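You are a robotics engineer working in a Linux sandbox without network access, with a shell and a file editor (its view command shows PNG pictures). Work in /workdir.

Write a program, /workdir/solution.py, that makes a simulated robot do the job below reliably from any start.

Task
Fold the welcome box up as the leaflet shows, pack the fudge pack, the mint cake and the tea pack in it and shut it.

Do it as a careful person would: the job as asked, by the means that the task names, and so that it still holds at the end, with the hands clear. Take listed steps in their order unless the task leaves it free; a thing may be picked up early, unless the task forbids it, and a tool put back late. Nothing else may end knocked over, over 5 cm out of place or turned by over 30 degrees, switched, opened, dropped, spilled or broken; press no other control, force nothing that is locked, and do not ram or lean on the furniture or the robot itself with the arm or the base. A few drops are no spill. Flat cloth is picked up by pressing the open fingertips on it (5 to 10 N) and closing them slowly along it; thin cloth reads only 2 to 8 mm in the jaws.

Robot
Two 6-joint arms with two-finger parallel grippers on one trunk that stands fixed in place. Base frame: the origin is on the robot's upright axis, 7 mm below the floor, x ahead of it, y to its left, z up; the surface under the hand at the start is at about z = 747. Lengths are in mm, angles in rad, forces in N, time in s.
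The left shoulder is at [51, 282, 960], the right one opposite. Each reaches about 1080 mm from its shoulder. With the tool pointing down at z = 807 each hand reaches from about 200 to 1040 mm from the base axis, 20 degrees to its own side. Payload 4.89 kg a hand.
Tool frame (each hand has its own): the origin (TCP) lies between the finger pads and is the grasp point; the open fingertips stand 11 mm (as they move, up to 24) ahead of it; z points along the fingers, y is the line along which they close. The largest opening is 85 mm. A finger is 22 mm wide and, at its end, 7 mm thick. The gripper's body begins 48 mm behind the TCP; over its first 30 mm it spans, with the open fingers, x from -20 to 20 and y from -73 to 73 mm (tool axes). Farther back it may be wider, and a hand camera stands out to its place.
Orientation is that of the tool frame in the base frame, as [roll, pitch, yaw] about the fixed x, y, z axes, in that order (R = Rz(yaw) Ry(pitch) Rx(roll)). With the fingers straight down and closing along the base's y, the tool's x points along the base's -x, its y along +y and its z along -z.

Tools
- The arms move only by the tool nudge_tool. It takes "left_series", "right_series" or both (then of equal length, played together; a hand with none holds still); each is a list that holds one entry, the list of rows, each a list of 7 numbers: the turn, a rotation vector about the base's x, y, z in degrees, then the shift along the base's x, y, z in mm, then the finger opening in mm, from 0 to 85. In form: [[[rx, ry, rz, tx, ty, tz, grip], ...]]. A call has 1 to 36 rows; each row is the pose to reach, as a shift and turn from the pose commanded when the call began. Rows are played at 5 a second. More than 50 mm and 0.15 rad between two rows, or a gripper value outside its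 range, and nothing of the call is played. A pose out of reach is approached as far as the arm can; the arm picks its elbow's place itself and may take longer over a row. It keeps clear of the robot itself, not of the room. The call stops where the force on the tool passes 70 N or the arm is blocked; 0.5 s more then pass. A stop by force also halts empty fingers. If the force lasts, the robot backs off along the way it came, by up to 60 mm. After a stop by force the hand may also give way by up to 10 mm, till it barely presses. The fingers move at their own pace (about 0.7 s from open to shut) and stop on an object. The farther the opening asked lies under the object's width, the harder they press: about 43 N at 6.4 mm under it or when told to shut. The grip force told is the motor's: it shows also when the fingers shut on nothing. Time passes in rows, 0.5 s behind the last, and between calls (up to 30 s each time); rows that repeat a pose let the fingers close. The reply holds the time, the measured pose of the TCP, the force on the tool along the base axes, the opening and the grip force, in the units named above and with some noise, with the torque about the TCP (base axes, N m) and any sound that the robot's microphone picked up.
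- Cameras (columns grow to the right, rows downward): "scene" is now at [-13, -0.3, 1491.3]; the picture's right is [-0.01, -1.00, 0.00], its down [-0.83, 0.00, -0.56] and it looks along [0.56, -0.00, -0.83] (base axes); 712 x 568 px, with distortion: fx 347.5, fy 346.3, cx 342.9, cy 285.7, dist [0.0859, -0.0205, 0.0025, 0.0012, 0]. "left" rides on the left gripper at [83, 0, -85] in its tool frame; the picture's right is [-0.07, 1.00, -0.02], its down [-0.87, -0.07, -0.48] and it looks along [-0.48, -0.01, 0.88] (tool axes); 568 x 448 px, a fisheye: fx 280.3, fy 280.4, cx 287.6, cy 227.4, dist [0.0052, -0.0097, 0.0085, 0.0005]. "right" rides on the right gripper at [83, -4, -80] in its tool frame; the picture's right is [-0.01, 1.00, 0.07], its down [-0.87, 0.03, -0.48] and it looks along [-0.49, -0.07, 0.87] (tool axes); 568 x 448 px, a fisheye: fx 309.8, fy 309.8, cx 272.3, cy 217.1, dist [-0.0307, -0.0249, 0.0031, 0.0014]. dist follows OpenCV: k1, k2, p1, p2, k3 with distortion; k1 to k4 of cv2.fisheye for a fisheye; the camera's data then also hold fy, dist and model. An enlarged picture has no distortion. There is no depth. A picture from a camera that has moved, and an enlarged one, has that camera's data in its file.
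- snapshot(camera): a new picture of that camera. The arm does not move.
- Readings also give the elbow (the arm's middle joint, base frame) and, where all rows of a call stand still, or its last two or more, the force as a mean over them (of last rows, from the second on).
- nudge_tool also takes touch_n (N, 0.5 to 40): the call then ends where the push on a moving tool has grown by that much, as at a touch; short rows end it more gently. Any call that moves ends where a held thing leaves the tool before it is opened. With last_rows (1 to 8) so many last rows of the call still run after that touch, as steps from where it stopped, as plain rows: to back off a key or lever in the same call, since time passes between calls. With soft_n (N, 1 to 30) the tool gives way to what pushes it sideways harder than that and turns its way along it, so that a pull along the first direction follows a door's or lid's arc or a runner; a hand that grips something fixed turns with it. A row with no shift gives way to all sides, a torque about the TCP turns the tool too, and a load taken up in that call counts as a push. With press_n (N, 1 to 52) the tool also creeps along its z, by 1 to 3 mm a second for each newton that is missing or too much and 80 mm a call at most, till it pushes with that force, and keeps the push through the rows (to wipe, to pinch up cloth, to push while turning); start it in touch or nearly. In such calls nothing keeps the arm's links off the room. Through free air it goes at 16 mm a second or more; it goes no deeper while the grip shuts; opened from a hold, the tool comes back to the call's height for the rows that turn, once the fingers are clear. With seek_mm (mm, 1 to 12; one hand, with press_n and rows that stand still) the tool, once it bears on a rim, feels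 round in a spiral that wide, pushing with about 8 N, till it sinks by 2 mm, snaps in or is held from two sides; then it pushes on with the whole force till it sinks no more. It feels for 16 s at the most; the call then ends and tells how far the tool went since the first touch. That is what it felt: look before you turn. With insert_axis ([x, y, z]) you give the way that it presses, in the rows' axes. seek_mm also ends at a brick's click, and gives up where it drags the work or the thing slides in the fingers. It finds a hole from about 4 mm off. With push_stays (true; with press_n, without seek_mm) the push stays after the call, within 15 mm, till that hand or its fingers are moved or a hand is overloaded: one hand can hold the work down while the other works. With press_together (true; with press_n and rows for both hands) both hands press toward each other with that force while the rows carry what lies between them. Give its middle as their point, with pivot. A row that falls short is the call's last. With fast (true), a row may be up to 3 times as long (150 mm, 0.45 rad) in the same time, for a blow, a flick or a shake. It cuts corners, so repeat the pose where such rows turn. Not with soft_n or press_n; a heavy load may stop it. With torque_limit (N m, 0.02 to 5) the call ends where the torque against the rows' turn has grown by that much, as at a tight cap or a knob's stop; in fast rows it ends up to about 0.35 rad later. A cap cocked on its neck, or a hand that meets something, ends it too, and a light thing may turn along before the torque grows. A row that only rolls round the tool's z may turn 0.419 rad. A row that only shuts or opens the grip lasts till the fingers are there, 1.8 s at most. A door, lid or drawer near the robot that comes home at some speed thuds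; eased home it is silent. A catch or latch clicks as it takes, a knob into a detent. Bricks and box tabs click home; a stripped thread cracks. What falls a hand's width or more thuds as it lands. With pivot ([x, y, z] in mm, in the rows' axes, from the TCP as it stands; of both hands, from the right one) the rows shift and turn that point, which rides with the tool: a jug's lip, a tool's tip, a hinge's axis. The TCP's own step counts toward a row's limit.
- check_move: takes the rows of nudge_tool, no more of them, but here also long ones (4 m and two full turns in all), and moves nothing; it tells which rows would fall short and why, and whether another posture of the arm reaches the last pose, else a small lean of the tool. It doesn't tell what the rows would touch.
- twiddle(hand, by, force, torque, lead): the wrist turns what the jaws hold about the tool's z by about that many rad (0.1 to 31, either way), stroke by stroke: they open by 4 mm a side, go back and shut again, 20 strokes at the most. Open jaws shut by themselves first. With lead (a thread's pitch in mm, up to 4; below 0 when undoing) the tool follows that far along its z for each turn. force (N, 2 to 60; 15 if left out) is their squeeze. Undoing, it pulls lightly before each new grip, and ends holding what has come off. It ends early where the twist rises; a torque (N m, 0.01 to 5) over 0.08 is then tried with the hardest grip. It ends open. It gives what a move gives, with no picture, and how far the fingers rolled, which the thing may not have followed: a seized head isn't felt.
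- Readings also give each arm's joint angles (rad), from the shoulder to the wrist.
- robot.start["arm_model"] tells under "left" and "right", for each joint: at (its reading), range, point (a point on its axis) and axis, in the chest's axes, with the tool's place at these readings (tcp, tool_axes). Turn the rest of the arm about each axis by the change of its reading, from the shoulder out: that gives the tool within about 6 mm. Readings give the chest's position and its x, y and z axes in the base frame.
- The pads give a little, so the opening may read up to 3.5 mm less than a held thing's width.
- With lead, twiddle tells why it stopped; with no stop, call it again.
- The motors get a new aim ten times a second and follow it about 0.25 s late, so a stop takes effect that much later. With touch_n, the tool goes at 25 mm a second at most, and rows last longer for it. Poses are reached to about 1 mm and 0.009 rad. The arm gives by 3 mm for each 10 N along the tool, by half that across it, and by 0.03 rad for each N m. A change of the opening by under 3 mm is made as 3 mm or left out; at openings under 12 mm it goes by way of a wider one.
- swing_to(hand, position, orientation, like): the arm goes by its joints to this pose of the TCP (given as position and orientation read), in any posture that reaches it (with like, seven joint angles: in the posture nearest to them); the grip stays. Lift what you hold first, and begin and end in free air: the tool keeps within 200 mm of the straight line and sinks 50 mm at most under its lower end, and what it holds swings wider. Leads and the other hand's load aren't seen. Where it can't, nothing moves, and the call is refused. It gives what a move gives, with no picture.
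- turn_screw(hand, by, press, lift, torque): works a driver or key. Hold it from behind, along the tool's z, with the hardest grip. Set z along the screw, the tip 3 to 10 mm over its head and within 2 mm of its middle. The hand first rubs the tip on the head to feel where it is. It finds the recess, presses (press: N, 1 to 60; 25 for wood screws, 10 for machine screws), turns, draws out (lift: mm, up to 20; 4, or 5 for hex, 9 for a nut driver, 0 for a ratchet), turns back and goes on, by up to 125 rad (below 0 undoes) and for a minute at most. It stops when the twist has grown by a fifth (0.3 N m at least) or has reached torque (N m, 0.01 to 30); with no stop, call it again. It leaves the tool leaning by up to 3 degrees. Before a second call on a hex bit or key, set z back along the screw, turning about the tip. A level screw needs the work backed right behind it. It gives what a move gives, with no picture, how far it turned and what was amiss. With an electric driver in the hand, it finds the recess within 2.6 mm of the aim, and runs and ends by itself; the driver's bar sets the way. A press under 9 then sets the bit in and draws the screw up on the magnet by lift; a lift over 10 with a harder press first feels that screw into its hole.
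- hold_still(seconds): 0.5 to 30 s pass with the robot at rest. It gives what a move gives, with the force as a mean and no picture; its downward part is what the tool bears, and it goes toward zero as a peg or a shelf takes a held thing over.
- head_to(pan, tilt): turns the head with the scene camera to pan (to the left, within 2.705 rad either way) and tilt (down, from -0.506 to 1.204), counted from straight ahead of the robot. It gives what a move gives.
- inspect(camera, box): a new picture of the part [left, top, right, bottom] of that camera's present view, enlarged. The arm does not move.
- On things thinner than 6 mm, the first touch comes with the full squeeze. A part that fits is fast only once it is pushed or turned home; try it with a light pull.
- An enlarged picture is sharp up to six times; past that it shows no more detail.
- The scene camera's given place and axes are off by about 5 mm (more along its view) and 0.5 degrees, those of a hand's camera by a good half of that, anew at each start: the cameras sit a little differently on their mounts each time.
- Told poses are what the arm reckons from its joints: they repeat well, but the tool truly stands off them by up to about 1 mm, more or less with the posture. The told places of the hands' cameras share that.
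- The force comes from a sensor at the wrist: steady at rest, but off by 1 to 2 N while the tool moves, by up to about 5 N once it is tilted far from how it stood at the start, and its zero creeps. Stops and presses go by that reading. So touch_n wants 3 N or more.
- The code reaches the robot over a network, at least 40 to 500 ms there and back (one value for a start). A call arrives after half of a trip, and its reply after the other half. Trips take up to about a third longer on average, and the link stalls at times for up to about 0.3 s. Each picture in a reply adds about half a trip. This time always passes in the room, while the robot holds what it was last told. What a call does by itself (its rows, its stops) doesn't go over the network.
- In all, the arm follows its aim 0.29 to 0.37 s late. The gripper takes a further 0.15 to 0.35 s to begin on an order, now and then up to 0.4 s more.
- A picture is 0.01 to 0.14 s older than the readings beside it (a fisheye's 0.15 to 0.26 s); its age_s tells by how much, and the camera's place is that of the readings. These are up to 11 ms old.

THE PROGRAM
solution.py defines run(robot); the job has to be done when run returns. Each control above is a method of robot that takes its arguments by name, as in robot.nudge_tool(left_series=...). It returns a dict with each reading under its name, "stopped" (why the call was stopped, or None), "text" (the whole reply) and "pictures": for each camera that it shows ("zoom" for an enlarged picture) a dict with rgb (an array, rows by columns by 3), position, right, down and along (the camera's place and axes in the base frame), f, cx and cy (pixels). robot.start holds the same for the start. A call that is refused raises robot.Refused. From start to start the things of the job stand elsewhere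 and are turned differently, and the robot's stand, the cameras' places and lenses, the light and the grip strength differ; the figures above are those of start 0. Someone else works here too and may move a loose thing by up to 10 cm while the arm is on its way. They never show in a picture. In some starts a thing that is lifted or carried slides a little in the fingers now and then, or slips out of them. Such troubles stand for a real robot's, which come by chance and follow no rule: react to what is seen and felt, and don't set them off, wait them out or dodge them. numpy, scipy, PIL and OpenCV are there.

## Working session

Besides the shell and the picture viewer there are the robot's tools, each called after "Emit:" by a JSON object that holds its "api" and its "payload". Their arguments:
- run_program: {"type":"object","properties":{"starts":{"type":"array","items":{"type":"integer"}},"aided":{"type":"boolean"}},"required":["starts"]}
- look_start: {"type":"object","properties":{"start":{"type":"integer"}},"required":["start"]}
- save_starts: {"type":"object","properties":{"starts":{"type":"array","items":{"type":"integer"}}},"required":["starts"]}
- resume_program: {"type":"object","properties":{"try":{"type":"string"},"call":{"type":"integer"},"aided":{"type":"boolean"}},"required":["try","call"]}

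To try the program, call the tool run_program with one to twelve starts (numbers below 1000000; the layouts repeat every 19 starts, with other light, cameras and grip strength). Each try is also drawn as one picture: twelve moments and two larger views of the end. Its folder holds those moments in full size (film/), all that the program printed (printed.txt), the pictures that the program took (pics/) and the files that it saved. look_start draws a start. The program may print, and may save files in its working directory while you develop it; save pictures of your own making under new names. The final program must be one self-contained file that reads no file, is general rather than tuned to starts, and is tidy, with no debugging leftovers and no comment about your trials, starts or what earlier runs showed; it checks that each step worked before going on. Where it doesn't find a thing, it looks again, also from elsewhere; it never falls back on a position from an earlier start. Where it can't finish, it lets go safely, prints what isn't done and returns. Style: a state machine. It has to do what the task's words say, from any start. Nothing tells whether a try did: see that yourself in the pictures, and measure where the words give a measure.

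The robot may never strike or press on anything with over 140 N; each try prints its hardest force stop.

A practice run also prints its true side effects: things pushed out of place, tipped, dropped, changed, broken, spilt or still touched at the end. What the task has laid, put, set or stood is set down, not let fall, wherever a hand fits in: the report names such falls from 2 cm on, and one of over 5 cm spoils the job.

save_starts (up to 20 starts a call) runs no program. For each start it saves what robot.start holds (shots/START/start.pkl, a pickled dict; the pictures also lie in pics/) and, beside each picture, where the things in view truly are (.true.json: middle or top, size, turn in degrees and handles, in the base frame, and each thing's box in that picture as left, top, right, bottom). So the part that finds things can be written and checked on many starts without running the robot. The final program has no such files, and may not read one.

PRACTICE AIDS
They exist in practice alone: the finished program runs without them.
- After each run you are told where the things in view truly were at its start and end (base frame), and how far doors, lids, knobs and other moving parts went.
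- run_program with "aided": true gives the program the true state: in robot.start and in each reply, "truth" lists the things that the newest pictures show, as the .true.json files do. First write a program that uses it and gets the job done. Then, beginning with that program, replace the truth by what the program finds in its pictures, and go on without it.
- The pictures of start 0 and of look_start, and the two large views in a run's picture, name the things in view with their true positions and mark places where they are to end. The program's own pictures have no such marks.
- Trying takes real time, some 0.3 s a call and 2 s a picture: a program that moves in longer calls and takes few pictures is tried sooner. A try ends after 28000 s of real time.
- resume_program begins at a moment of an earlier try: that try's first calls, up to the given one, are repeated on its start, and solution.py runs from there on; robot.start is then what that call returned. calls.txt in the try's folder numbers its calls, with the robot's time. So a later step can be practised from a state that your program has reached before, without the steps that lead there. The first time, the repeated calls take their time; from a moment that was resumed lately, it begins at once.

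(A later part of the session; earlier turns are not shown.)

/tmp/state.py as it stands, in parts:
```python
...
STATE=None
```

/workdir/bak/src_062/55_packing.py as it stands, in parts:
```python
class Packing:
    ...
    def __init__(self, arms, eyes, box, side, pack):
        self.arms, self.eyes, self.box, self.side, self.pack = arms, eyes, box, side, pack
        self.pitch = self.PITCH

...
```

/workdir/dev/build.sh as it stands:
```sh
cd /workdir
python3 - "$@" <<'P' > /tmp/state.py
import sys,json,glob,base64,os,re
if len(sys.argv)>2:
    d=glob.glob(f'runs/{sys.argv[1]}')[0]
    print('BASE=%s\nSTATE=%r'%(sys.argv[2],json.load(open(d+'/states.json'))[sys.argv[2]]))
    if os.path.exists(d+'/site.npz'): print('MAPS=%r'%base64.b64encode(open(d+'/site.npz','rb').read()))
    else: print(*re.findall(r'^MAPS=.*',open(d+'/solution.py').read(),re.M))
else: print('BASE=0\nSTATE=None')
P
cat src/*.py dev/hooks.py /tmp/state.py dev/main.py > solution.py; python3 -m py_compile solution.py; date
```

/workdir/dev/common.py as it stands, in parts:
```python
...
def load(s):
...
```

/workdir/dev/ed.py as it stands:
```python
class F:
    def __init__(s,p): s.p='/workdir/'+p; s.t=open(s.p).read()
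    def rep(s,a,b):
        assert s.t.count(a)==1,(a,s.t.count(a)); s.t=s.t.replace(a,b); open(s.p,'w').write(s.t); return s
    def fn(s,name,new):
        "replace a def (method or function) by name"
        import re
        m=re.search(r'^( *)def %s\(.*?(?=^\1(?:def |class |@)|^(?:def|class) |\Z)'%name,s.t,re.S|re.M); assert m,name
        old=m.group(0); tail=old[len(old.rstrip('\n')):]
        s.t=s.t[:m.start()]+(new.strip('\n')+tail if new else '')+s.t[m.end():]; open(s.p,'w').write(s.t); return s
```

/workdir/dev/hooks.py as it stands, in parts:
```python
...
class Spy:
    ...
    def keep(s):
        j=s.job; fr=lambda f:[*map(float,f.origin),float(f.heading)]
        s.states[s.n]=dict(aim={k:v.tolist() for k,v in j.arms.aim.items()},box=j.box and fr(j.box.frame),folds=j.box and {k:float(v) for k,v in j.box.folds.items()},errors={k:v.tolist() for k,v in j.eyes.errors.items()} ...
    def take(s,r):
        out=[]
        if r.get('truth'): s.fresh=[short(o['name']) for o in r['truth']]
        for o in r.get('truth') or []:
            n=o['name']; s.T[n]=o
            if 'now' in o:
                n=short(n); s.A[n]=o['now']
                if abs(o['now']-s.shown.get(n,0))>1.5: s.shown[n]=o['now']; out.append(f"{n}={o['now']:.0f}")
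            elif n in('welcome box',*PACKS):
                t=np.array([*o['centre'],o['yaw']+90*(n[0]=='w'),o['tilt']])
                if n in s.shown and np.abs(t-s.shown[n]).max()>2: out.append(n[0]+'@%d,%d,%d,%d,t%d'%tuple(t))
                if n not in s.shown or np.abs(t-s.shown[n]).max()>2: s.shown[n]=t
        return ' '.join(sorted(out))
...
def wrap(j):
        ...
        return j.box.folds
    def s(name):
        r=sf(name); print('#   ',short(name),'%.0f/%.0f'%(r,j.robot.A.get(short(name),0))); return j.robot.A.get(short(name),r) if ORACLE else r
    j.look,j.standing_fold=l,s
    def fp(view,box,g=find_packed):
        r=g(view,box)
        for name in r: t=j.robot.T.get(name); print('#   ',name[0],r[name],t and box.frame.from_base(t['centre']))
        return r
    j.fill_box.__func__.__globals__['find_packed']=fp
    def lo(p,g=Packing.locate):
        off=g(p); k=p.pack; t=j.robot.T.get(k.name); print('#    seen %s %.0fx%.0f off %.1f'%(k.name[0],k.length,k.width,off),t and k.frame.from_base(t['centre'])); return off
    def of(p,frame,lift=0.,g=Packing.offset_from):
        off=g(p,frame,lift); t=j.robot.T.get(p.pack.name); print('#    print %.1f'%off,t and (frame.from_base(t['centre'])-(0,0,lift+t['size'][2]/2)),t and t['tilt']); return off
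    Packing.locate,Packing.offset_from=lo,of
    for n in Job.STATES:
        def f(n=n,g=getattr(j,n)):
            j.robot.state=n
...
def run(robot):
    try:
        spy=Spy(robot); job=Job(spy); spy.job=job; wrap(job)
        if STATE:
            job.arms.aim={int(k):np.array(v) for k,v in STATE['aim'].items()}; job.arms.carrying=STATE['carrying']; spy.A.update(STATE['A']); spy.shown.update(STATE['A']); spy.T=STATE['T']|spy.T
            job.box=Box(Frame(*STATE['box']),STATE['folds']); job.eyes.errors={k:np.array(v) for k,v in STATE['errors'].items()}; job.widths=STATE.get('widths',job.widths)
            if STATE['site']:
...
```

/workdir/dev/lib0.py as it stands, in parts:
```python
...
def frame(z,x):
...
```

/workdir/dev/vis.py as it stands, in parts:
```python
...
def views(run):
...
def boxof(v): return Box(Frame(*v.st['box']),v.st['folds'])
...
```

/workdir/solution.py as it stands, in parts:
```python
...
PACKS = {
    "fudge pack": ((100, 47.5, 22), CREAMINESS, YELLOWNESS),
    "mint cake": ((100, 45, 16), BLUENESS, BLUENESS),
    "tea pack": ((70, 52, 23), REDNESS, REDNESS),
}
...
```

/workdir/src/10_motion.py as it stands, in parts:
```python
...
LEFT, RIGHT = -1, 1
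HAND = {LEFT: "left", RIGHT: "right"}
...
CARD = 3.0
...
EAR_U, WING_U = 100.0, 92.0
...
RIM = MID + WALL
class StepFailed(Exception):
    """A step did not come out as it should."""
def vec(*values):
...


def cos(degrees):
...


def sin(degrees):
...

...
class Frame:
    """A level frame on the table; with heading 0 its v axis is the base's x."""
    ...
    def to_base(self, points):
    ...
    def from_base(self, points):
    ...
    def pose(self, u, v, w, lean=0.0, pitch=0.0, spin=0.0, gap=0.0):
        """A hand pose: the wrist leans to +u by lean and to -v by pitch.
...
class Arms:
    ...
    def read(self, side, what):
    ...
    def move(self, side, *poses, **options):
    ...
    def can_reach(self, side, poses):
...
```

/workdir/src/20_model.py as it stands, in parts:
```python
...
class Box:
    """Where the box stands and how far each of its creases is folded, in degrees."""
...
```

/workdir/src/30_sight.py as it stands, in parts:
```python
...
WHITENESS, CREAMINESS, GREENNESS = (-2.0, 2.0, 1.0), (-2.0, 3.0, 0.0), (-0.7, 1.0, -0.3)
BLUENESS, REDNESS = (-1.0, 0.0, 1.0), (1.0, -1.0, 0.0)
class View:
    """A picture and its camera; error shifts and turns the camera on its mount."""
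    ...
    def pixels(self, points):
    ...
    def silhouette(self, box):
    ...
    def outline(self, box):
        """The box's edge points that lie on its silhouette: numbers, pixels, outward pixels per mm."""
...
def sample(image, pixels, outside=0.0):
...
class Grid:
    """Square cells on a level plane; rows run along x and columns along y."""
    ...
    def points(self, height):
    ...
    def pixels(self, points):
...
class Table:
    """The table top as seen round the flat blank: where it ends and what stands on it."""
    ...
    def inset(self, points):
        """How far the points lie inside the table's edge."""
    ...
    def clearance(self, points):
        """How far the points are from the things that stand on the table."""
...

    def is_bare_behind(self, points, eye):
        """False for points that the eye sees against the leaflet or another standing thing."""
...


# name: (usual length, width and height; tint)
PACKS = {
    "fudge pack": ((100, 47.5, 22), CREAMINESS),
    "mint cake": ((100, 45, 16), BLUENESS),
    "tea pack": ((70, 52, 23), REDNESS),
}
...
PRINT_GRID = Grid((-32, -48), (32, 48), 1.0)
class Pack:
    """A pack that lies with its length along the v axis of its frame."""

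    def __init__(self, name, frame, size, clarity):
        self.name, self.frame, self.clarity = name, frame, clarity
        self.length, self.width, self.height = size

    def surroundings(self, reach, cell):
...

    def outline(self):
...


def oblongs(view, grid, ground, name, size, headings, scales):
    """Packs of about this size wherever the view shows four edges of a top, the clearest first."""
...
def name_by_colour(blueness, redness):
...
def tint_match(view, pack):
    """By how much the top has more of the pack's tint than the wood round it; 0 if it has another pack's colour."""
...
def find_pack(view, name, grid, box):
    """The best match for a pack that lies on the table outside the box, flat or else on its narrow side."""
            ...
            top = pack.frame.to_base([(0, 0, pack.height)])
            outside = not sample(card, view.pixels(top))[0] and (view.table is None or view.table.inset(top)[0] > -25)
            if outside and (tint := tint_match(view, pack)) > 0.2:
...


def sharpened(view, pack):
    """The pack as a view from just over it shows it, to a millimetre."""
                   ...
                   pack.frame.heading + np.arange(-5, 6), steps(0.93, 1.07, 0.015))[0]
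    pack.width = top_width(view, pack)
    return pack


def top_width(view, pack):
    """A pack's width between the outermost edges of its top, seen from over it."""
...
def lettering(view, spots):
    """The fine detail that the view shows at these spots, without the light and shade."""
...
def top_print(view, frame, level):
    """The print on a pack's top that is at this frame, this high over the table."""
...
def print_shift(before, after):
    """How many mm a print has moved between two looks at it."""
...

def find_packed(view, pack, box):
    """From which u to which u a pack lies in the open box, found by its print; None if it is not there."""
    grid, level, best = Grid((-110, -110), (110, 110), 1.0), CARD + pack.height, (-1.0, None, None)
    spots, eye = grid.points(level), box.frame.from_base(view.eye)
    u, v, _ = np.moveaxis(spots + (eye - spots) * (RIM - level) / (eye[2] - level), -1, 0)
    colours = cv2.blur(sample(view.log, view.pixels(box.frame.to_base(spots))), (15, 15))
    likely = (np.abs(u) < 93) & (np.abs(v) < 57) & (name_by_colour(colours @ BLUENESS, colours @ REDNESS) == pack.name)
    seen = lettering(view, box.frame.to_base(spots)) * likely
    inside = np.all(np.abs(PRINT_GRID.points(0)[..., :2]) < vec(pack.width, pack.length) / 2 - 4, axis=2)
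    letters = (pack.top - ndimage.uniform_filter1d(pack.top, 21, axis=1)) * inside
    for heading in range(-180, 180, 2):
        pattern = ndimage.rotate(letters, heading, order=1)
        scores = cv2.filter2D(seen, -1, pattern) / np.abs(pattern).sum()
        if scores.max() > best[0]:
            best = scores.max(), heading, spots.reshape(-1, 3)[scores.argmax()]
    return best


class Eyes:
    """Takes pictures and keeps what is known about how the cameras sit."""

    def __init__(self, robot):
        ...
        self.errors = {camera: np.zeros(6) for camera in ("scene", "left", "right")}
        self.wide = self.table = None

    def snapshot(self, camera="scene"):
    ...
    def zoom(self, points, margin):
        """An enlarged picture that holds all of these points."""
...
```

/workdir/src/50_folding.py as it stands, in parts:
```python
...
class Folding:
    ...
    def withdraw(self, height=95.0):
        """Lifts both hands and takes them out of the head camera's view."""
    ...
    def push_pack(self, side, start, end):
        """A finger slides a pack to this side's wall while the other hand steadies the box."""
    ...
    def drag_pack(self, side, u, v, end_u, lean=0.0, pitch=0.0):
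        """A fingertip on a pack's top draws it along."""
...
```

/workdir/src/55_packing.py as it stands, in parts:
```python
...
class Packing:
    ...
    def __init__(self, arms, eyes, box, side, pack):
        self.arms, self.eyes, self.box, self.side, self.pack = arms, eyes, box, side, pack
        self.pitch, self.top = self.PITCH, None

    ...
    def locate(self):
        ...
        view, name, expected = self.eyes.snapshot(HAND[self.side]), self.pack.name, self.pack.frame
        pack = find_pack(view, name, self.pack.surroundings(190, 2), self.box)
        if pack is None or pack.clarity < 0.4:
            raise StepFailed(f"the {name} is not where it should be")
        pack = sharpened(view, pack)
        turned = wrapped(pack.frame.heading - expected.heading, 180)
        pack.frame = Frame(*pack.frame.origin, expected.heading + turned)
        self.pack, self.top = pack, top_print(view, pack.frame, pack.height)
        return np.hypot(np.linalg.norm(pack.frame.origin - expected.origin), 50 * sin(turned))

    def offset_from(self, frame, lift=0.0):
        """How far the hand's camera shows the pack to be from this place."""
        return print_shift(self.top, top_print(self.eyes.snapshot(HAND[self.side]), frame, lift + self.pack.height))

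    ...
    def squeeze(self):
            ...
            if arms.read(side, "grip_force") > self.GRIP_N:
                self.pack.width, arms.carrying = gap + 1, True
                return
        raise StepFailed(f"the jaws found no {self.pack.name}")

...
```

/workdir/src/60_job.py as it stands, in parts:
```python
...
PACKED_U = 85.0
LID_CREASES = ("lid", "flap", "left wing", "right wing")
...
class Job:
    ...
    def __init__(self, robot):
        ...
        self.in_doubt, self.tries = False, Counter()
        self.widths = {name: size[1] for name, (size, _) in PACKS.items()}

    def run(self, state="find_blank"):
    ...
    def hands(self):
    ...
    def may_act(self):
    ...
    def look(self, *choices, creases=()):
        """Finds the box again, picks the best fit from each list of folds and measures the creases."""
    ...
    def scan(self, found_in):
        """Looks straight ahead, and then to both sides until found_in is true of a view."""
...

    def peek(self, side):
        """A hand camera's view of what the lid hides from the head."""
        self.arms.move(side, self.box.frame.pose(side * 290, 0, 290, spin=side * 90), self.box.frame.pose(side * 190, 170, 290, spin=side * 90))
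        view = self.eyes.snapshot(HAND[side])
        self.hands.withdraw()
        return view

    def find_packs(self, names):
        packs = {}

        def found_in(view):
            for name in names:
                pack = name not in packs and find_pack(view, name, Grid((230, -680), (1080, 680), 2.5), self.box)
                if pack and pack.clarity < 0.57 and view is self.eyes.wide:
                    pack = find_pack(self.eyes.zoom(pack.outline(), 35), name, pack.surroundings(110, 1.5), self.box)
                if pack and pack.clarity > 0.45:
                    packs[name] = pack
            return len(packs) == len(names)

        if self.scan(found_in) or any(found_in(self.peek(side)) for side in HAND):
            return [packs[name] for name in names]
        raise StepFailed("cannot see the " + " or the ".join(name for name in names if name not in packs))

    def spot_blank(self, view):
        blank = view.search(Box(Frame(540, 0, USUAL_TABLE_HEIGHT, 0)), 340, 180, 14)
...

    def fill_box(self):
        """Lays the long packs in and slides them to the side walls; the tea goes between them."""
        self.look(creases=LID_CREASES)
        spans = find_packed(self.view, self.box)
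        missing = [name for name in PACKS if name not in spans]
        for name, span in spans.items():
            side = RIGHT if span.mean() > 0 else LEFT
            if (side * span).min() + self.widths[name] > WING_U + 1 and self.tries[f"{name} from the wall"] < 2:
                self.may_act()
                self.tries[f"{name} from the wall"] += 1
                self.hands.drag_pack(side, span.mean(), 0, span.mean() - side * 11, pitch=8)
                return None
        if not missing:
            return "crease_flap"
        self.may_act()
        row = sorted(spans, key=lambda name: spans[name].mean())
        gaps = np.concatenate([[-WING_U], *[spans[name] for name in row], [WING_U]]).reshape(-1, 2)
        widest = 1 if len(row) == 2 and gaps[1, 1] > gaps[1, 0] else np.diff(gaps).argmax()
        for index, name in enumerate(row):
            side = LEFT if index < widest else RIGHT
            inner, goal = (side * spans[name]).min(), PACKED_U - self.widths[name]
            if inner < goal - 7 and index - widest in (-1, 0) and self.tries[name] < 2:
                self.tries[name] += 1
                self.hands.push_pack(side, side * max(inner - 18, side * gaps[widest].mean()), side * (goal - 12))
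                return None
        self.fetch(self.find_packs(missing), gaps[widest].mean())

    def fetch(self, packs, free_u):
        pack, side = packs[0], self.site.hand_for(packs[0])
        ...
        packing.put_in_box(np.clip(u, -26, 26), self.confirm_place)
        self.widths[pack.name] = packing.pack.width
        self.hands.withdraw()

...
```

View /tmp/a.png

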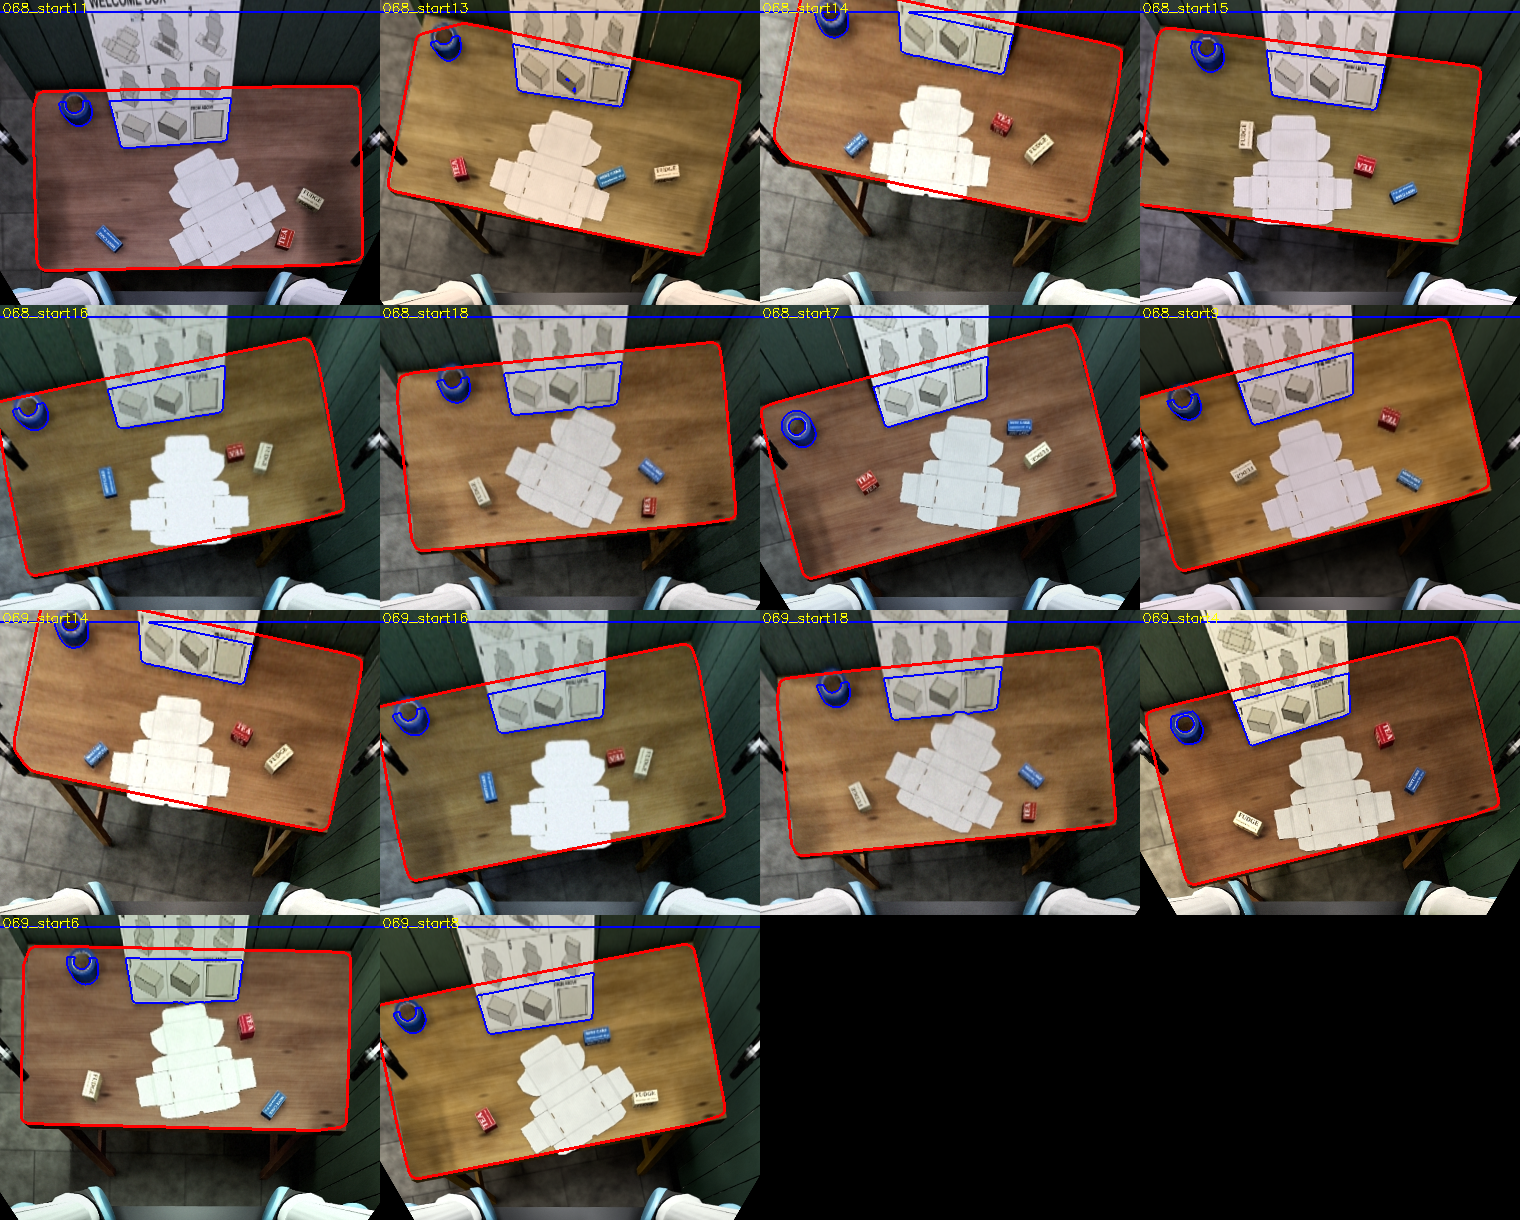

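```bash
cd /workdir && cat > /tmp/p.py <<'E'
exec(open('/workdir/dev/vis.py').read())
for r,a,b in(('069_start6',239,282),('069_start18',217,257),('069_start8',257,277),('069_start14',251,266)):
    V=views(r); t=Table.__new__(Table); _,t.insets,t.clearances,t.bareness=[x.astype('f') for x in np.load(f'runs/{r}/site.npz').values()]
    for n,v in V.items():
        if a<n<b and v.who!='look':
            v.table=t; box=boxof(v)
            for k in PACKS:
                p=find_pack(v,k,Grid((230, -680), (1080, 680), 2.5),box)
                if p and p.clarity>.35:
                    ink=np.abs(top_print(v,p.frame,p.height))[32-int(p.width/2)+6:32+int(p.width/2)-6,48-int(p.length/2)+8:48+int(p.length/2)-8].mean()
                    ok=np.linalg.norm(p.frame.origin[:2]-v.st['T'][k]['centre'][:2])<25
                    print(r,n,v.cam,k[0],'ok' if ok else 'FALSE',box.frame.from_base(p.frame.origin)[:2].round(),'h%d c%.2f t%.2f ink%.2f'%(p.height,p.clarity,tint_match(v,p),ink),t.inset([p.frame.origin]),t.clearance([p.frame.origin]))
E
python3 /tmp/p.py
```

```text
069_start6 240 scene m ok [321.  18.] h16 c0.62 t1.04 ink0.25 [94.] [452.1]
069_start6 240 scene t ok [257. 319.] h23 c0.45 t0.60 ink0.24 [291.5] [203.7]
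069_start6 241 zoom t ok [260. 317.] h23 c0.46 t1.22 ink0.73 [289.] [207.6]
069_start6 243 scene m ok [321.  15.] h16 c0.66 t1.12 ink0.31 [91.5] [454.5]
069_start6 243 scene t ok [257. 319.] h23 c0.50 t0.61 ink0.34 [291.5] [203.7]
069_start6 246 scene m ok [321.  18.] h16 c0.63 t1.06 ink0.25 [94.] [452.1]
069_start6 246 scene t ok [257. 319.] h23 c0.43 t0.60 ink0.24 [291.5] [203.7]
069_start6 253 scene m ok [321.  18.] h16 c0.62 t1.05 ink0.25 [94.] [452.1]
069_start6 253 scene t ok [257. 319.] h23 c0.42 t0.59 ink0.24 [291.5] [203.7]
069_start6 254 zoom t ok [260. 318.] h23 c0.46 t1.23 ink0.73 [289.] [207.6]
069_start6 256 scene m ok [321.  16.] h16 c0.66 t1.13 ink0.30 [91.5] [454.5]
069_start6 256 scene t ok [257. 319.] h23 c0.47 t0.62 ink0.34 [291.5] [203.7]
069_start6 259 scene m ok [321.  18.] h16 c0.63 t1.06 ink0.24 [94.] [452.1]
069_start6 259 scene t ok [257. 319.] h23 c0.44 t0.60 ink0.24 [291.5] [203.7]
069_start6 266 scene m ok [321.  18.] h16 c0.63 t1.06 ink0.24 [94.] [452.1]
069_start6 266 scene t ok [256. 320.] h23 c0.44 t0.59 ink0.24 [291.5] [203.7]
069_start6 267 zoom t ok [260. 318.] h23 c0.46 t1.22 ink0.72 [289.] [207.6]
069_start6 269 scene m ok [322.  16.] h16 c0.66 t1.12 ink0.31 [91.5] [454.5]
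069_start6 269 scene t ok [256. 320.] h23 c0.50 t0.61 ink0.34 [291.5] [203.7]
069_start6 271 scene m ok [321.  18.] h16 c0.62 t1.05 ink0.25 [94.] [452.1]
069_start6 271 scene t ok [256. 320.] h23 c0.44 t0.61 ink0.23 [291.5] [203.7]
069_start6 273 scene m ok [323.  19.] h16 c0.61 t1.02 ink0.22 [94.] [452.8]
069_start6 273 scene t ok [256. 320.] h23 c0.43 t0.65 ink0.19 [291.5] [203.7]
069_start6 275 scene m ok [321.  18.] h16 c0.63 t1.05 ink0.25 [94.] [452.1]
069_start6 275 scene t ok [254. 319.] h23 c0.44 t0.60 ink0.23 [294.] [201.8]
069_start6 277 left f FALSE [496. 125.] h22 c0.35 t1.23 ink0.09 [106.] [506.8]
069_start6 280 right f FALSE [-430.  183.] h22 c0.36 t1.69 ink0.21 [279.5] [134.5]
069_start6 280 right m ok [324.  17.] h16 c0.68 t0.99 ink0.30 [91.5] [455.2]
069_start6 280 right t ok [257. 317.] h23 c0.62 t1.07 ink0.74 [291.5] [205.2]
069_start18 218 scene m ok [336. 105.] h16 c0.59 t1.28 ink0.16 [219.5] [312.1]
069_start18 218 scene t ok [332. -41.] h23 c0.51 t0.45 ink0.37 [77.5] [442.3]
069_start18 219 zoom t ok [337. -40.] h23 c0.61 t0.92 ink0.81 [77.5] [443.6]
069_start18 220 zoom m ok [329.  89.] h16 c0.52 t1.03 ink0.71 [206.4] [322.5]
069_start18 220 zoom t ok [337. -40.] h23 c0.62 t0.92 ink0.81 [77.5] [443.6]
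069_start18 222 scene m ok [336. 105.] h16 c0.62 t1.29 ink0.23 [219.5] [312.1]
069_start18 222 scene t ok [332. -41.] h23 c0.54 t0.49 ink0.46 [77.5] [442.3]
069_start18 224 scene m ok [338. 107.] h16 c0.59 t1.28 ink0.16 [222.] [311.2]
069_start18 224 scene t ok [332. -38.] h23 c0.51 t0.43 ink0.36 [80.] [439.9]
069_start18 226 scene m ok [338. 107.] h16 c0.59 t1.28 ink0.15 [222.] [311.2]
069_start18 226 scene t ok [339. -38.] h23 c0.49 t0.47 ink0.29 [80.] [441.8]
069_start18 229 scene f FALSE [-435.  366.] h47 c0.35 t0.40 ink0.17 [124.5] [-15.]
069_start18 229 scene m ok [338. 107.] h16 c0.61 t1.30 ink0.17 [222.] [311.2]
069_start18 229 scene t ok [334. -38.] h23 c0.51 t0.46 ink0.35 [80.] [440.5]
069_start18 231 left f FALSE [ 18. 186.] h22 c0.53 t0.57 ink0.47 [350.5] [157.5]
069_start18 236 right f FALSE [296. 318.] h22 c0.38 t0.94 ink0.33 [284.5] [125.6]
069_start18 236 right m FALSE [297. 135.] h16 c0.40 t0.74 ink0.34 [256.] [266.5]
069_start18 241 scene m ok [405.  59.] h16 c0.60 t1.27 ink0.17 [222.] [311.2]
069_start18 241 scene t ok [371. -82.] h23 c0.51 t0.46 ink0.34 [80.] [440.5]
069_start18 242 zoom m ok [407.  57.] h16 c0.55 t1.68 ink0.60 [219.2] [314.5]
069_start18 242 zoom t ok [374. -85.] h23 c0.60 t0.92 ink0.80 [77.5] [443.6]
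069_start18 244 scene m ok [402.  57.] h16 c0.61 t1.29 ink0.22 [219.5] [312.1]
069_start18 244 scene t ok [369. -84.] h23 c0.54 t0.49 ink0.46 [77.5] [442.3]
069_start18 245 zoom m FALSE [-321.  498.] h16 c0.41 t0.76 ink0.37 [95.5] [-16.6]
069_start18 247 scene f FALSE [-302.  475.] h47 c0.35 t0.25 ink0.17 [119.1] [-20.8]
069_start18 247 scene m ok [405.  59.] h16 c0.61 t1.28 ink0.15 [222.] [311.2]
069_start18 247 scene t ok [371. -82.] h23 c0.51 t0.45 ink0.36 [80.] [440.5]
069_start18 249 scene m ok [405.  59.] h16 c0.60 t1.25 ink0.15 [222.] [311.2]
069_start18 249 scene t ok [374. -83.] h23 c0.49 t0.46 ink0.28 [80.] [441.1]
069_start18 251 scene m ok [405.  59.] h16 c0.61 t1.27 ink0.17 [222.] [311.2]
069_start18 251 scene t ok [369. -82.] h23 c0.51 t0.43 ink0.35 [80.] [439.9]
069_start18 253 left f FALSE [344. 212.] h22 c0.36 t1.05 ink0.35 [348.5] [146.5]
069_start18 253 left m FALSE [-271.  475.] h16 c0.38 t2.04 ink0.41 [116.6] [-3.7]
069_start18 256 right f FALSE [-382.  173.] h22 c0.35 t2.21 ink0.30 [187.5] [289.5]
069_start18 256 right m FALSE [-223.  509.] h45 c0.38 t0.63 ink0.34 [82.5] [35.]
069_start18 256 right t ok [374. -85.] h23 c0.63 t0.71 ink0.74 [77.5] [443.6]
069_start8 258 scene m ok [264. 299.] h16 c0.58 t1.55 ink0.21 [298.2] [188.]
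069_start8 258 scene t ok [-324.  -60.] h23 c0.56 t0.59 ink0.49 [166.] [359.]
069_start8 260 zoom t ok [-326.  -60.] h23 c0.50 t1.04 ink0.77 [166.] [359.]
069_start8 262 scene m ok [261. 296.] h16 c0.58 t1.58 ink0.25 [301.1] [186.1]
069_start8 262 scene t ok [-326.  -62.] h23 c0.54 t0.58 ink0.39 [163.5] [361.5]
069_start8 265 scene m ok [264. 299.] h16 c0.58 t1.56 ink0.21 [298.2] [188.]
069_start8 265 scene t ok [-324.  -60.] h23 c0.56 t0.59 ink0.49 [166.] [359.]
069_start8 267 scene m ok [266. 299.] h16 c0.56 t1.54 ink0.19 [296.4] [190.5]
069_start8 267 scene t ok [-324.  -60.] h23 c0.60 t0.69 ink0.58 [166.] [359.]
069_start8 270 scene m ok [264. 299.] h16 c0.59 t1.56 ink0.21 [298.2] [188.]
069_start8 270 scene t ok [-324.  -60.] h23 c0.56 t0.58 ink0.49 [166.] [359.]
069_start8 272 left f FALSE [455. 200.] h22 c0.36 t1.48 ink0.17 [131.] [401.2]
069_start8 272 left t ok [-326.  -57.] h23 c0.65 t0.88 ink0.67 [168.5] [356.5]
069_start8 275 right f FALSE [-435.  157.] h22 c0.36 t1.97 ink0.22 [297.6] [182.6]
069_start8 275 right m ok [266. 299.] h16 c0.71 t2.24 ink0.66 [296.4] [190.5]
069_start14 252 scene m ok [-519. -103.] h16 c0.56 t1.15 ink0.13 [112.1] [421.3]
069_start14 252 scene t ok [339.  -7.] h23 c0.45 t0.60 ink0.31 [100.6] [542.2]
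069_start14 253 zoom m ok [-518. -108.] h16 c0.65 t1.60 ink0.52 [107.2] [425.8]
069_start14 254 zoom t ok [339.  -7.] h23 c0.47 t1.10 ink0.78 [100.6] [542.2]
069_start14 256 scene m ok [-521. -106.] h16 c0.56 t1.12 ink0.13 [109.1] [424.5]
069_start14 256 scene t ok [336.  -8.] h23 c0.51 t0.67 ink0.46 [103.1] [541.]
069_start14 257 zoom t ok [337. -11.] h23 c0.47 t1.09 ink0.77 [102.4] [543.1]
069_start14 259 scene m ok [-519. -103.] h16 c0.57 t1.12 ink0.14 [112.1] [421.3]
069_start14 259 scene t ok [339.  -7.] h23 c0.46 t0.59 ink0.30 [100.6] [542.2]
069_start14 261 scene m ok [-517. -102.] h16 c0.56 t1.18 ink0.18 [112.8] [420.4]
069_start14 261 scene t ok [336. -30.] h23 c0.44 t0.65 ink0.20 [88.4] [555.2]
069_start14 262 zoom t FALSE [336. -32.] h23 c0.48 t1.07 ink0.79 [85.9] [557.3]
069_start14 264 scene m ok [-519. -103.] h16 c0.56 t1.14 ink0.13 [112.1] [421.3]
069_start14 264 scene t ok [339.  -7.] h23 c0.46 t0.61 ink0.30 [100.6] [542.2]
```

```bash
cd /workdir && python3 - <<'E'
exec(open('dev/ed.py').read())
F('src/30_sight.py').rep('''(view.table is None or view.table.inset(top)[0] > -25)''','''(view.table is None or view.table.is_free(top)[0])''').rep('''    def is_bare_behind(''','''    def is_free(self, points):
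        return (self.inset(points) > 5) & (self.clearance(points) > 5)

    def is_bare_behind(''')
E
cat > dev/packdata.py <<'E'
"cache of pack views -> /tmp/pk.pkl"
exec(open('/workdir/dev/vis.py').read())
import os
out=[]
for d in sorted(glob.glob('/workdir/runs/'+sys.argv[1])):
    if not os.path.exists(d+'/views.pkl') or not os.path.exists(d+'/site.npz'): continue
    r=d.split('/')[-1]; last={}; M=list(np.load(d+'/site.npz').values())
    for n,v in views(r).items():
        if v.who not in('glances','scan','locate') or v.before['state']=='find_blank' or not all(k in v.st['T'] for k in PACKS): continue
        aim=v.st['aim']['-1' if v.cam=='left' else '1']
        key=np.array([v.st['T'][k]['centre'] for k in PACKS]+[aim[:3],v.st['box'][:3],[v.st['folds']['back'],0,0]])
        if v.cam in last and np.abs(key-last[v.cam]).max()<10: continue
        last[v.cam]=key; p=dict(v.picture); p['rgb']=cv2.imencode('.png',p['rgb'])[1]
        out.append((r[1:4]+r[9:]+':%d'%n,v.cam,p,v.st['errors'][v.cam],v.st['box'],v.st['folds'],{k:v.st['T'][k] for k in PACKS},aim,M[1:3] if v.before['state']!='choose_site' else None))
pickle.dump(out,open('/tmp/pk.pkl','wb')); print(len(out),sum(o[1]=='scene' for o in out))
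E
cat > dev/packeval.py <<'E'
exec(open('/workdir/dev/vis.py').read())
D=pickle.load(open('/tmp/pk.pkl','rb')); R=[]; t0=time.time()
for tag,cam,p,e,b,f,T,aim,M in D[int(sys.argv[1])::2]:
    p['rgb']=cv2.imdecode(p['rgb'],1); v=View(p,np.array(e)); box=Box(Frame(*b),f)
    if M: v.table=Table.__new__(Table); v.table.insets,v.table.clearances=[m.astype('f') for m in M]
    names=list(PACKS)
    if cam!='scene': names=[min(names,key=lambda k:np.linalg.norm(np.array(T[k]['centre'][:2])-aim[:2]))]
    for k in names:
        c=np.array(T[k]['centre'][:2]); g=Grid((230,-680),(1080,680),2.5) if cam=='scene' else Grid(c-190,c+190,2)
        pk=find_pack(v,k,g,box); there=np.abs(box.frame.from_base(T[k]['centre'])[:2]).max()>100
        R.append((tag,cam=='scene',k,there,pk.clarity if pk else 0,tint_match(v,pk) if pk else 0,np.linalg.norm(pk.frame.origin[:2]-c) if pk else 999))
pickle.dump(R,open('/tmp/R%s.pkl'%sys.argv[1],'wb')); print(time.time()-t0)
E
cat > dev/packsum.py <<'E'
import pickle,numpy as np
R=pickle.load(open('/tmp/R0.pkl','rb'))+pickle.load(open('/tmp/R1.pkl','rb')); f=lambda r:'%s c%.2f t%.2f e%d;'%(r[0],*r[4:])
for cam in(True,False):
  for k in('fudge pack','mint cake','tea pack'):
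    S=[r for r in R if r[2]==k and r[1]==cam]; print('scene' if cam else 'hand',k,len(S))
    print('  low',*map(f,sorted([r for r in S if r[3] and r[6]<55],key=lambda r:r[4])[:5]))
    print('  missed',*map(f,[r for r in S if r[3] and r[6]>=55][:6]))
    print('  false',*map(f,sorted([r for r in S if not r[3] and r[4]>0],key=lambda r:-r[4])[:4]))
E
python3 dev/packdata.py '06[2-9]*'; python3 dev/packeval.py 0 & python3 dev/packeval.py 1; wait; python3 dev/packsum.py
```

```text
310 168
311.10743713378906
325.16998410224915
scene fudge pack 168
  low 63_14:57 c0.41 t1.02 e32; 69_14:57 c0.60 t1.43 e2; 64_14:272 c0.60 t1.38 e3; 64_14:57 c0.60 t1.38 e3; 64_14:42 c0.60 t1.38 e3;
  missed
  false 69_4:304 c0.46 t0.26 e708; 63_1:292 c0.45 t0.20 e538; 64_4:259 c0.44 t0.23 e693; 64_0:232 c0.38 t0.21 e669;
scene mint cake 168
  low 62_14:35 c0.47 t0.61 e44; 63_14:57 c0.47 t0.72 e38; 63_14:38 c0.47 t0.73 e38; 62_12:49 c0.53 t1.22 e1; 62_12:266 c0.53 t1.22 e1;
  missed
  false 63_8:315 c0.51 t2.31 e600; 64_2:295 c0.50 t1.77 e627; 68_15:296 c0.50 t1.73 e658; 63_12:310 c0.50 t1.69 e611;
scene tea pack 168
  low 62_6:242 c0.30 t0.32 e8; 64_5:272 c0.40 t0.48 e21; 63_14:57 c0.40 t0.59 e1; 64_5:20 c0.41 t0.48 e1; 64_5:208 c0.41 t0.48 e1;
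  missed 68_16:229 c0.37 t0.35 e63;
  false
hand fudge pack 47
  low 68_11:219 c0.52 t0.32 e2; 63_17:244 c0.56 t0.75 e0; 63_12:248 c0.57 t1.25 e2; 68_18:197 c0.57 t1.22 e4; 63_12:230 c0.58 t1.12 e0;
  missed
  false 69_18:236 c0.37 t0.21 e180;
hand mint cake 36
  low 63_12:25 c0.59 t1.39 e0; 62_12:38 c0.59 t1.42 e0; 69_4:278 c0.60 t1.69 e0; 62_12:269 c0.60 t1.60 e2; 63_12:283 c0.60 t1.53 e2;
  missed
  false
hand tea pack 59
  low 68_15:29 c0.32 t1.47 e22; 64_0:267 c0.45 t0.87 e2; 64_14:342 c0.48 t1.12 e0; 68_11:297 c0.49 t0.72 e2; 63_10:340 c0.49 t0.82 e0;
  missed 63_10:49 c0.00 t0.00 e999;
  false
```

```bash
cd /workdir && python3 - <<'E'
exec(open('dev/ed.py').read())
F('src/30_sight.py').rep("(self.clearance(points) > 5)","(self.clearance(points) > 30)").rep('''# name: (usual length, width and height; tint)''','# name: (usual length, width and height; tint; least clarity of its outline)').rep('22), CREAMINESS)','22), CREAMINESS, 0.48)').rep('16), BLUENESS)','16), BLUENESS, 0.44)').rep('23), REDNESS)','23), REDNESS, 0.28)').fn('find_pack','''def sightings(view, name, grid, box):
    """The matches for a pack on the table outside the box, the best first; flat or else on its narrow side."""
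    ((length, width, height), _, least), card, merits = PACKS[name], view.silhouette(box), {}
    for size in ((length, width, height), (length, height, width)):
        for pack in oblongs(view, grid, box.frame.origin[2], name, size, range(-90, 90, 6), (0.94, 1.0, 1.06))[:150]:
            top = pack.frame.to_base([(0, 0, pack.height)])
            outside = not sample(card, view.pixels(top))[0] and (view.table is None or view.table.is_free(top)[0])
            if outside and pack.clarity > least and (tint := tint_match(view, pack)) > 0.2:
                merits[pack] = pack.clarity + 0.3 * min(tint, 0.6)
        if merits:
            break
    ranked = sorted(merits, key=merits.get, reverse=True)
    return [pack for rank, pack in enumerate(ranked)
            if all(np.linalg.norm(pack.frame.origin - better.frame.origin) > 90 for better in ranked[:rank])]
''').fn('find_packed','''def find_packed(view, pack, box):
    """From which u to which u a pack lies in the open box, found by its print; None if it is not there."""
    grid, level, matches = Grid((-110, -110), (110, 110), 1.0), CARD + pack.height, []
    spots, eye = grid.points(level), box.frame.from_base(view.eye)
    u, v, _ = np.moveaxis(spots + (eye - spots) * (RIM - level) / (eye[2] - level), -1, 0)
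    colours = cv2.blur(sample(view.log, view.pixels(box.frame.to_base(spots))), (15, 15))
    likely = (np.abs(u) < 93) & (np.abs(v) < 57) & (name_by_colour(colours @ BLUENESS, colours @ REDNESS) == pack.name)
    seen = lettering(view, box.frame.to_base(spots)) * likely
    inside = np.all(np.abs(PRINT_GRID.points(0)[..., :2]) < vec(pack.width, pack.length) / 2 - 4, axis=2)
    letters = (pack.top - ndimage.uniform_filter1d(pack.top, 21, axis=1)) * inside
    for heading in range(-180, 180, 2):
        pattern = ndimage.rotate(letters, heading, order=1)
        scores = cv2.filter2D(seen, -1, pattern) / np.abs(pattern).sum()
        matches.append((scores.max(), spots[..., 0].flat[scores.argmax()], heading))
    score, middle, heading = max(matches)
    return middle + vec(-0.5, 0.5) * (pack.width * abs(cos(heading)) + pack.length * abs(sin(heading))) if score > 0.28 else None
''').rep('''    """A pack that lies with its length along the v axis of its frame."""
''','''    """A pack that lies with its length along the v axis of its frame; top is its print, once seen from close by."""
''').rep("self.name, self.frame, self.clarity = name, frame, clarity","self.name, self.frame, self.clarity, self.top = name, frame, clarity, None").rep('''    pack.width = top_width(view, pack)
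''','''    pack.width, pack.top = top_width(view, pack), top_print(view, pack.frame, pack.height)
''')
F('src/55_packing.py').rep("self.pitch, self.top = self.PITCH, None","self.pitch = self.PITCH").rep('''        pack = find_pack(view, name, self.pack.surroundings(190, 2), self.box)
        if pack is None or pack.clarity < 0.4:
            raise StepFailed(f"the {name} is not where it should be")
        pack = sharpened(view, pack)
''','''        seen = sightings(view, name, self.pack.surroundings(190, 2), self.box)
        if not seen:
            raise StepFailed(f"the {name} is not where it should be")
        pack = self.pack = sharpened(view, seen[0])
''').rep('''        self.pack, self.top = pack, top_print(view, pack.frame, pack.height)
''','').rep("print_shift(self.top,","print_shift(self.pack.top,").rep('''                self.pack.width, arms.carrying = gap + 1, True
''','''                self.pack.width, arms.carrying = gap + 1, True
                self.eyes.known[self.pack.name] = self.pack
''')
F('src/30_sight.py').rep('''    """Takes pictures and keeps what is known about how the cameras sit."""''','''    """Takes pictures and keeps what is known: how the cameras sit, the table and the packs that a hand has held."""''').rep('''        self.wide = self.table = None
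''','''        self.wide, self.table, self.known = None, None, {}
''')
J=F('src/60_job.py')
J.rep('''        self.widths = {name: size[1] for name, (size, _) in PACKS.items()}
''','').rep('''        self.widths[pack.name] = packing.pack.width
''','')
J.fn('peek','''    def peek(self, side):
        """A hand camera's view of what the lid hides from the head, and the part of the table that it covers."""
        frame = self.box.frame
        for lean in (0, 20, 35):
            way = [frame.pose(side * u, v, 290, lean=side * lean, pitch=lean, spin=side * 90) for u, v in ((290, 0), (190, 170))]
            if self.arms.can_reach(side, way):
                self.arms.move(side, *way)
                break
        view, middle = self.eyes.snapshot(HAND[side]), frame.to_base([side * 170, 220, 0])[:2]
        self.hands.withdraw()
        return view, Grid(middle - (240, 190), middle + (240, 190), 2.5)
''').fn('find_packs','''    def find_packs(self, names):
        packs = {}

        def found_in(view, grid=Grid((230, -680), (1080, 680), 2.5)):
            for name in set(names) - set(packs):
                seen = sightings(view, name, grid, self.box)[:3]
                if len(seen) > 1 and seen[0].clarity < seen[1].clarity + 0.1 and view is self.eyes.wide:
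                    seen = [pack for guess in seen for pack in sightings(self.eyes.zoom(guess.outline(), 35), name, guess.surroundings(110, 1.5), self.box)]
                    seen.sort(key=lambda pack: -pack.clarity)
                if seen:
                    packs[name] = seen[0]
            return len(packs) == len(names)

        if self.scan(found_in) or any(found_in(*self.peek(side)) for side in HAND):
            return [packs[name] for name in names]
        raise StepFailed("cannot see the " + " or the ".join(name for name in names if name not in packs))
''').fn('fill_box','''    def fill_box(self):
        """Lays the long packs in and slides them to the side walls; the tea goes between them."""
        self.look(creases=LID_CREASES)
        known = self.eyes.known
        spans = {name: span for name, pack in known.items() if (span := find_packed(self.view, pack, self.box)) is not None}
        missing = [name for name in PACKS if name not in spans]
        for name, span in spans.items():
            side = RIGHT if span.mean() > 0 else LEFT
            if abs(span.mean()) + known[name].width / 2 > WING_U + 1 and self.tries[f"{name} from the wall"] < 2:
                self.may_act()
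                self.tries[f"{name} from the wall"] += 1
                self.hands.drag_pack(side, span.mean(), 0, span.mean() - side * 11, pitch=8)
                return None
        if not missing:
            return "crease_flap"
        self.may_act()
        row = sorted(spans, key=lambda name: spans[name].mean())
        gaps = np.concatenate([[-WING_U], *[spans[name] for name in row], [WING_U]]).reshape(-1, 2)
        widest = 1 if len(row) == 2 and gaps[1, 1] > gaps[1, 0] else np.diff(gaps).argmax()
        for index, name in enumerate(row):
            side, width = LEFT if index < widest else RIGHT, known[name].width
            inner, goal = side * spans[name].mean() - width / 2, PACKED_U - width
            if inner < goal - 6 and index - widest in (-1, 0) and self.tries[name] < 2:
                self.tries[name] += 1
                self.hands.push_pack(side, side * max(inner - 18, side * gaps[widest].mean()), side * (goal - 12))
                return None
        self.fetch(self.find_packs(missing), gaps[widest].mean())
''')
F('dev/hooks.py').rep('''    def fp(view,box,g=find_packed):
        r=g(view,box)
        for name in r: t=j.robot.T.get(name); print('#   ',name[0],r[name],t and box.frame.from_base(t['centre']))
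''','''    def fp(view,pack,box,g=find_packed):
        r=g(view,pack,box); t=j.robot.T.get(pack.name)
        if r is not None: print('#   ',pack.name[0],r,t and box.frame.from_base(t['centre']))
''').rep("widths={k:float(v) for k,v in j.widths.items()},","known={k:s.store(p) for k,p in j.eyes.known.items()},").rep("    def take(s,r):","""    def store(s,p):
        s.states.setdefault('packs',{}).setdefault(str(id(p)),[[float(x) for x in(p.length,p.width,p.height)],base64.b64encode(np.int8(p.top*100).tobytes()).decode()]); s.held=getattr(s,'held',[])+[p]; return str(id(p))
    def take(s,r):""").rep("; job.widths=STATE.get('widths',job.widths)","""
            for k,(size,top) in STATE.get('known',{}).items(): p=job.eyes.known[k]=Pack(k,None,size,1); p.top=np.frombuffer(base64.b64decode(top),'int8').reshape(64,96).astype('f')/100""")
F('dev/build.sh').rep("""    print('BASE=%s\\nSTATE=%r'%(sys.argv[2],json.load(open(d+'/states.json'))[sys.argv[2]]))""","""    S=json.load(open(d+'/states.json')); st=S[sys.argv[2]]; st['known']={k:S['packs'][v] for k,v in st.get('known',{}).items()}
    print('BASE=%s\\nSTATE=%r'%(sys.argv[2],st))""")
E
grep -n "find_pack(" src/*.py; sed -i 's/pk=find_pack(v,k,g,box)/pk=(sightings(v,k,g,box)+[None])[0]/' dev/packeval.py; sh dev/build.sh
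```

```text
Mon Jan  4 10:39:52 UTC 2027
```

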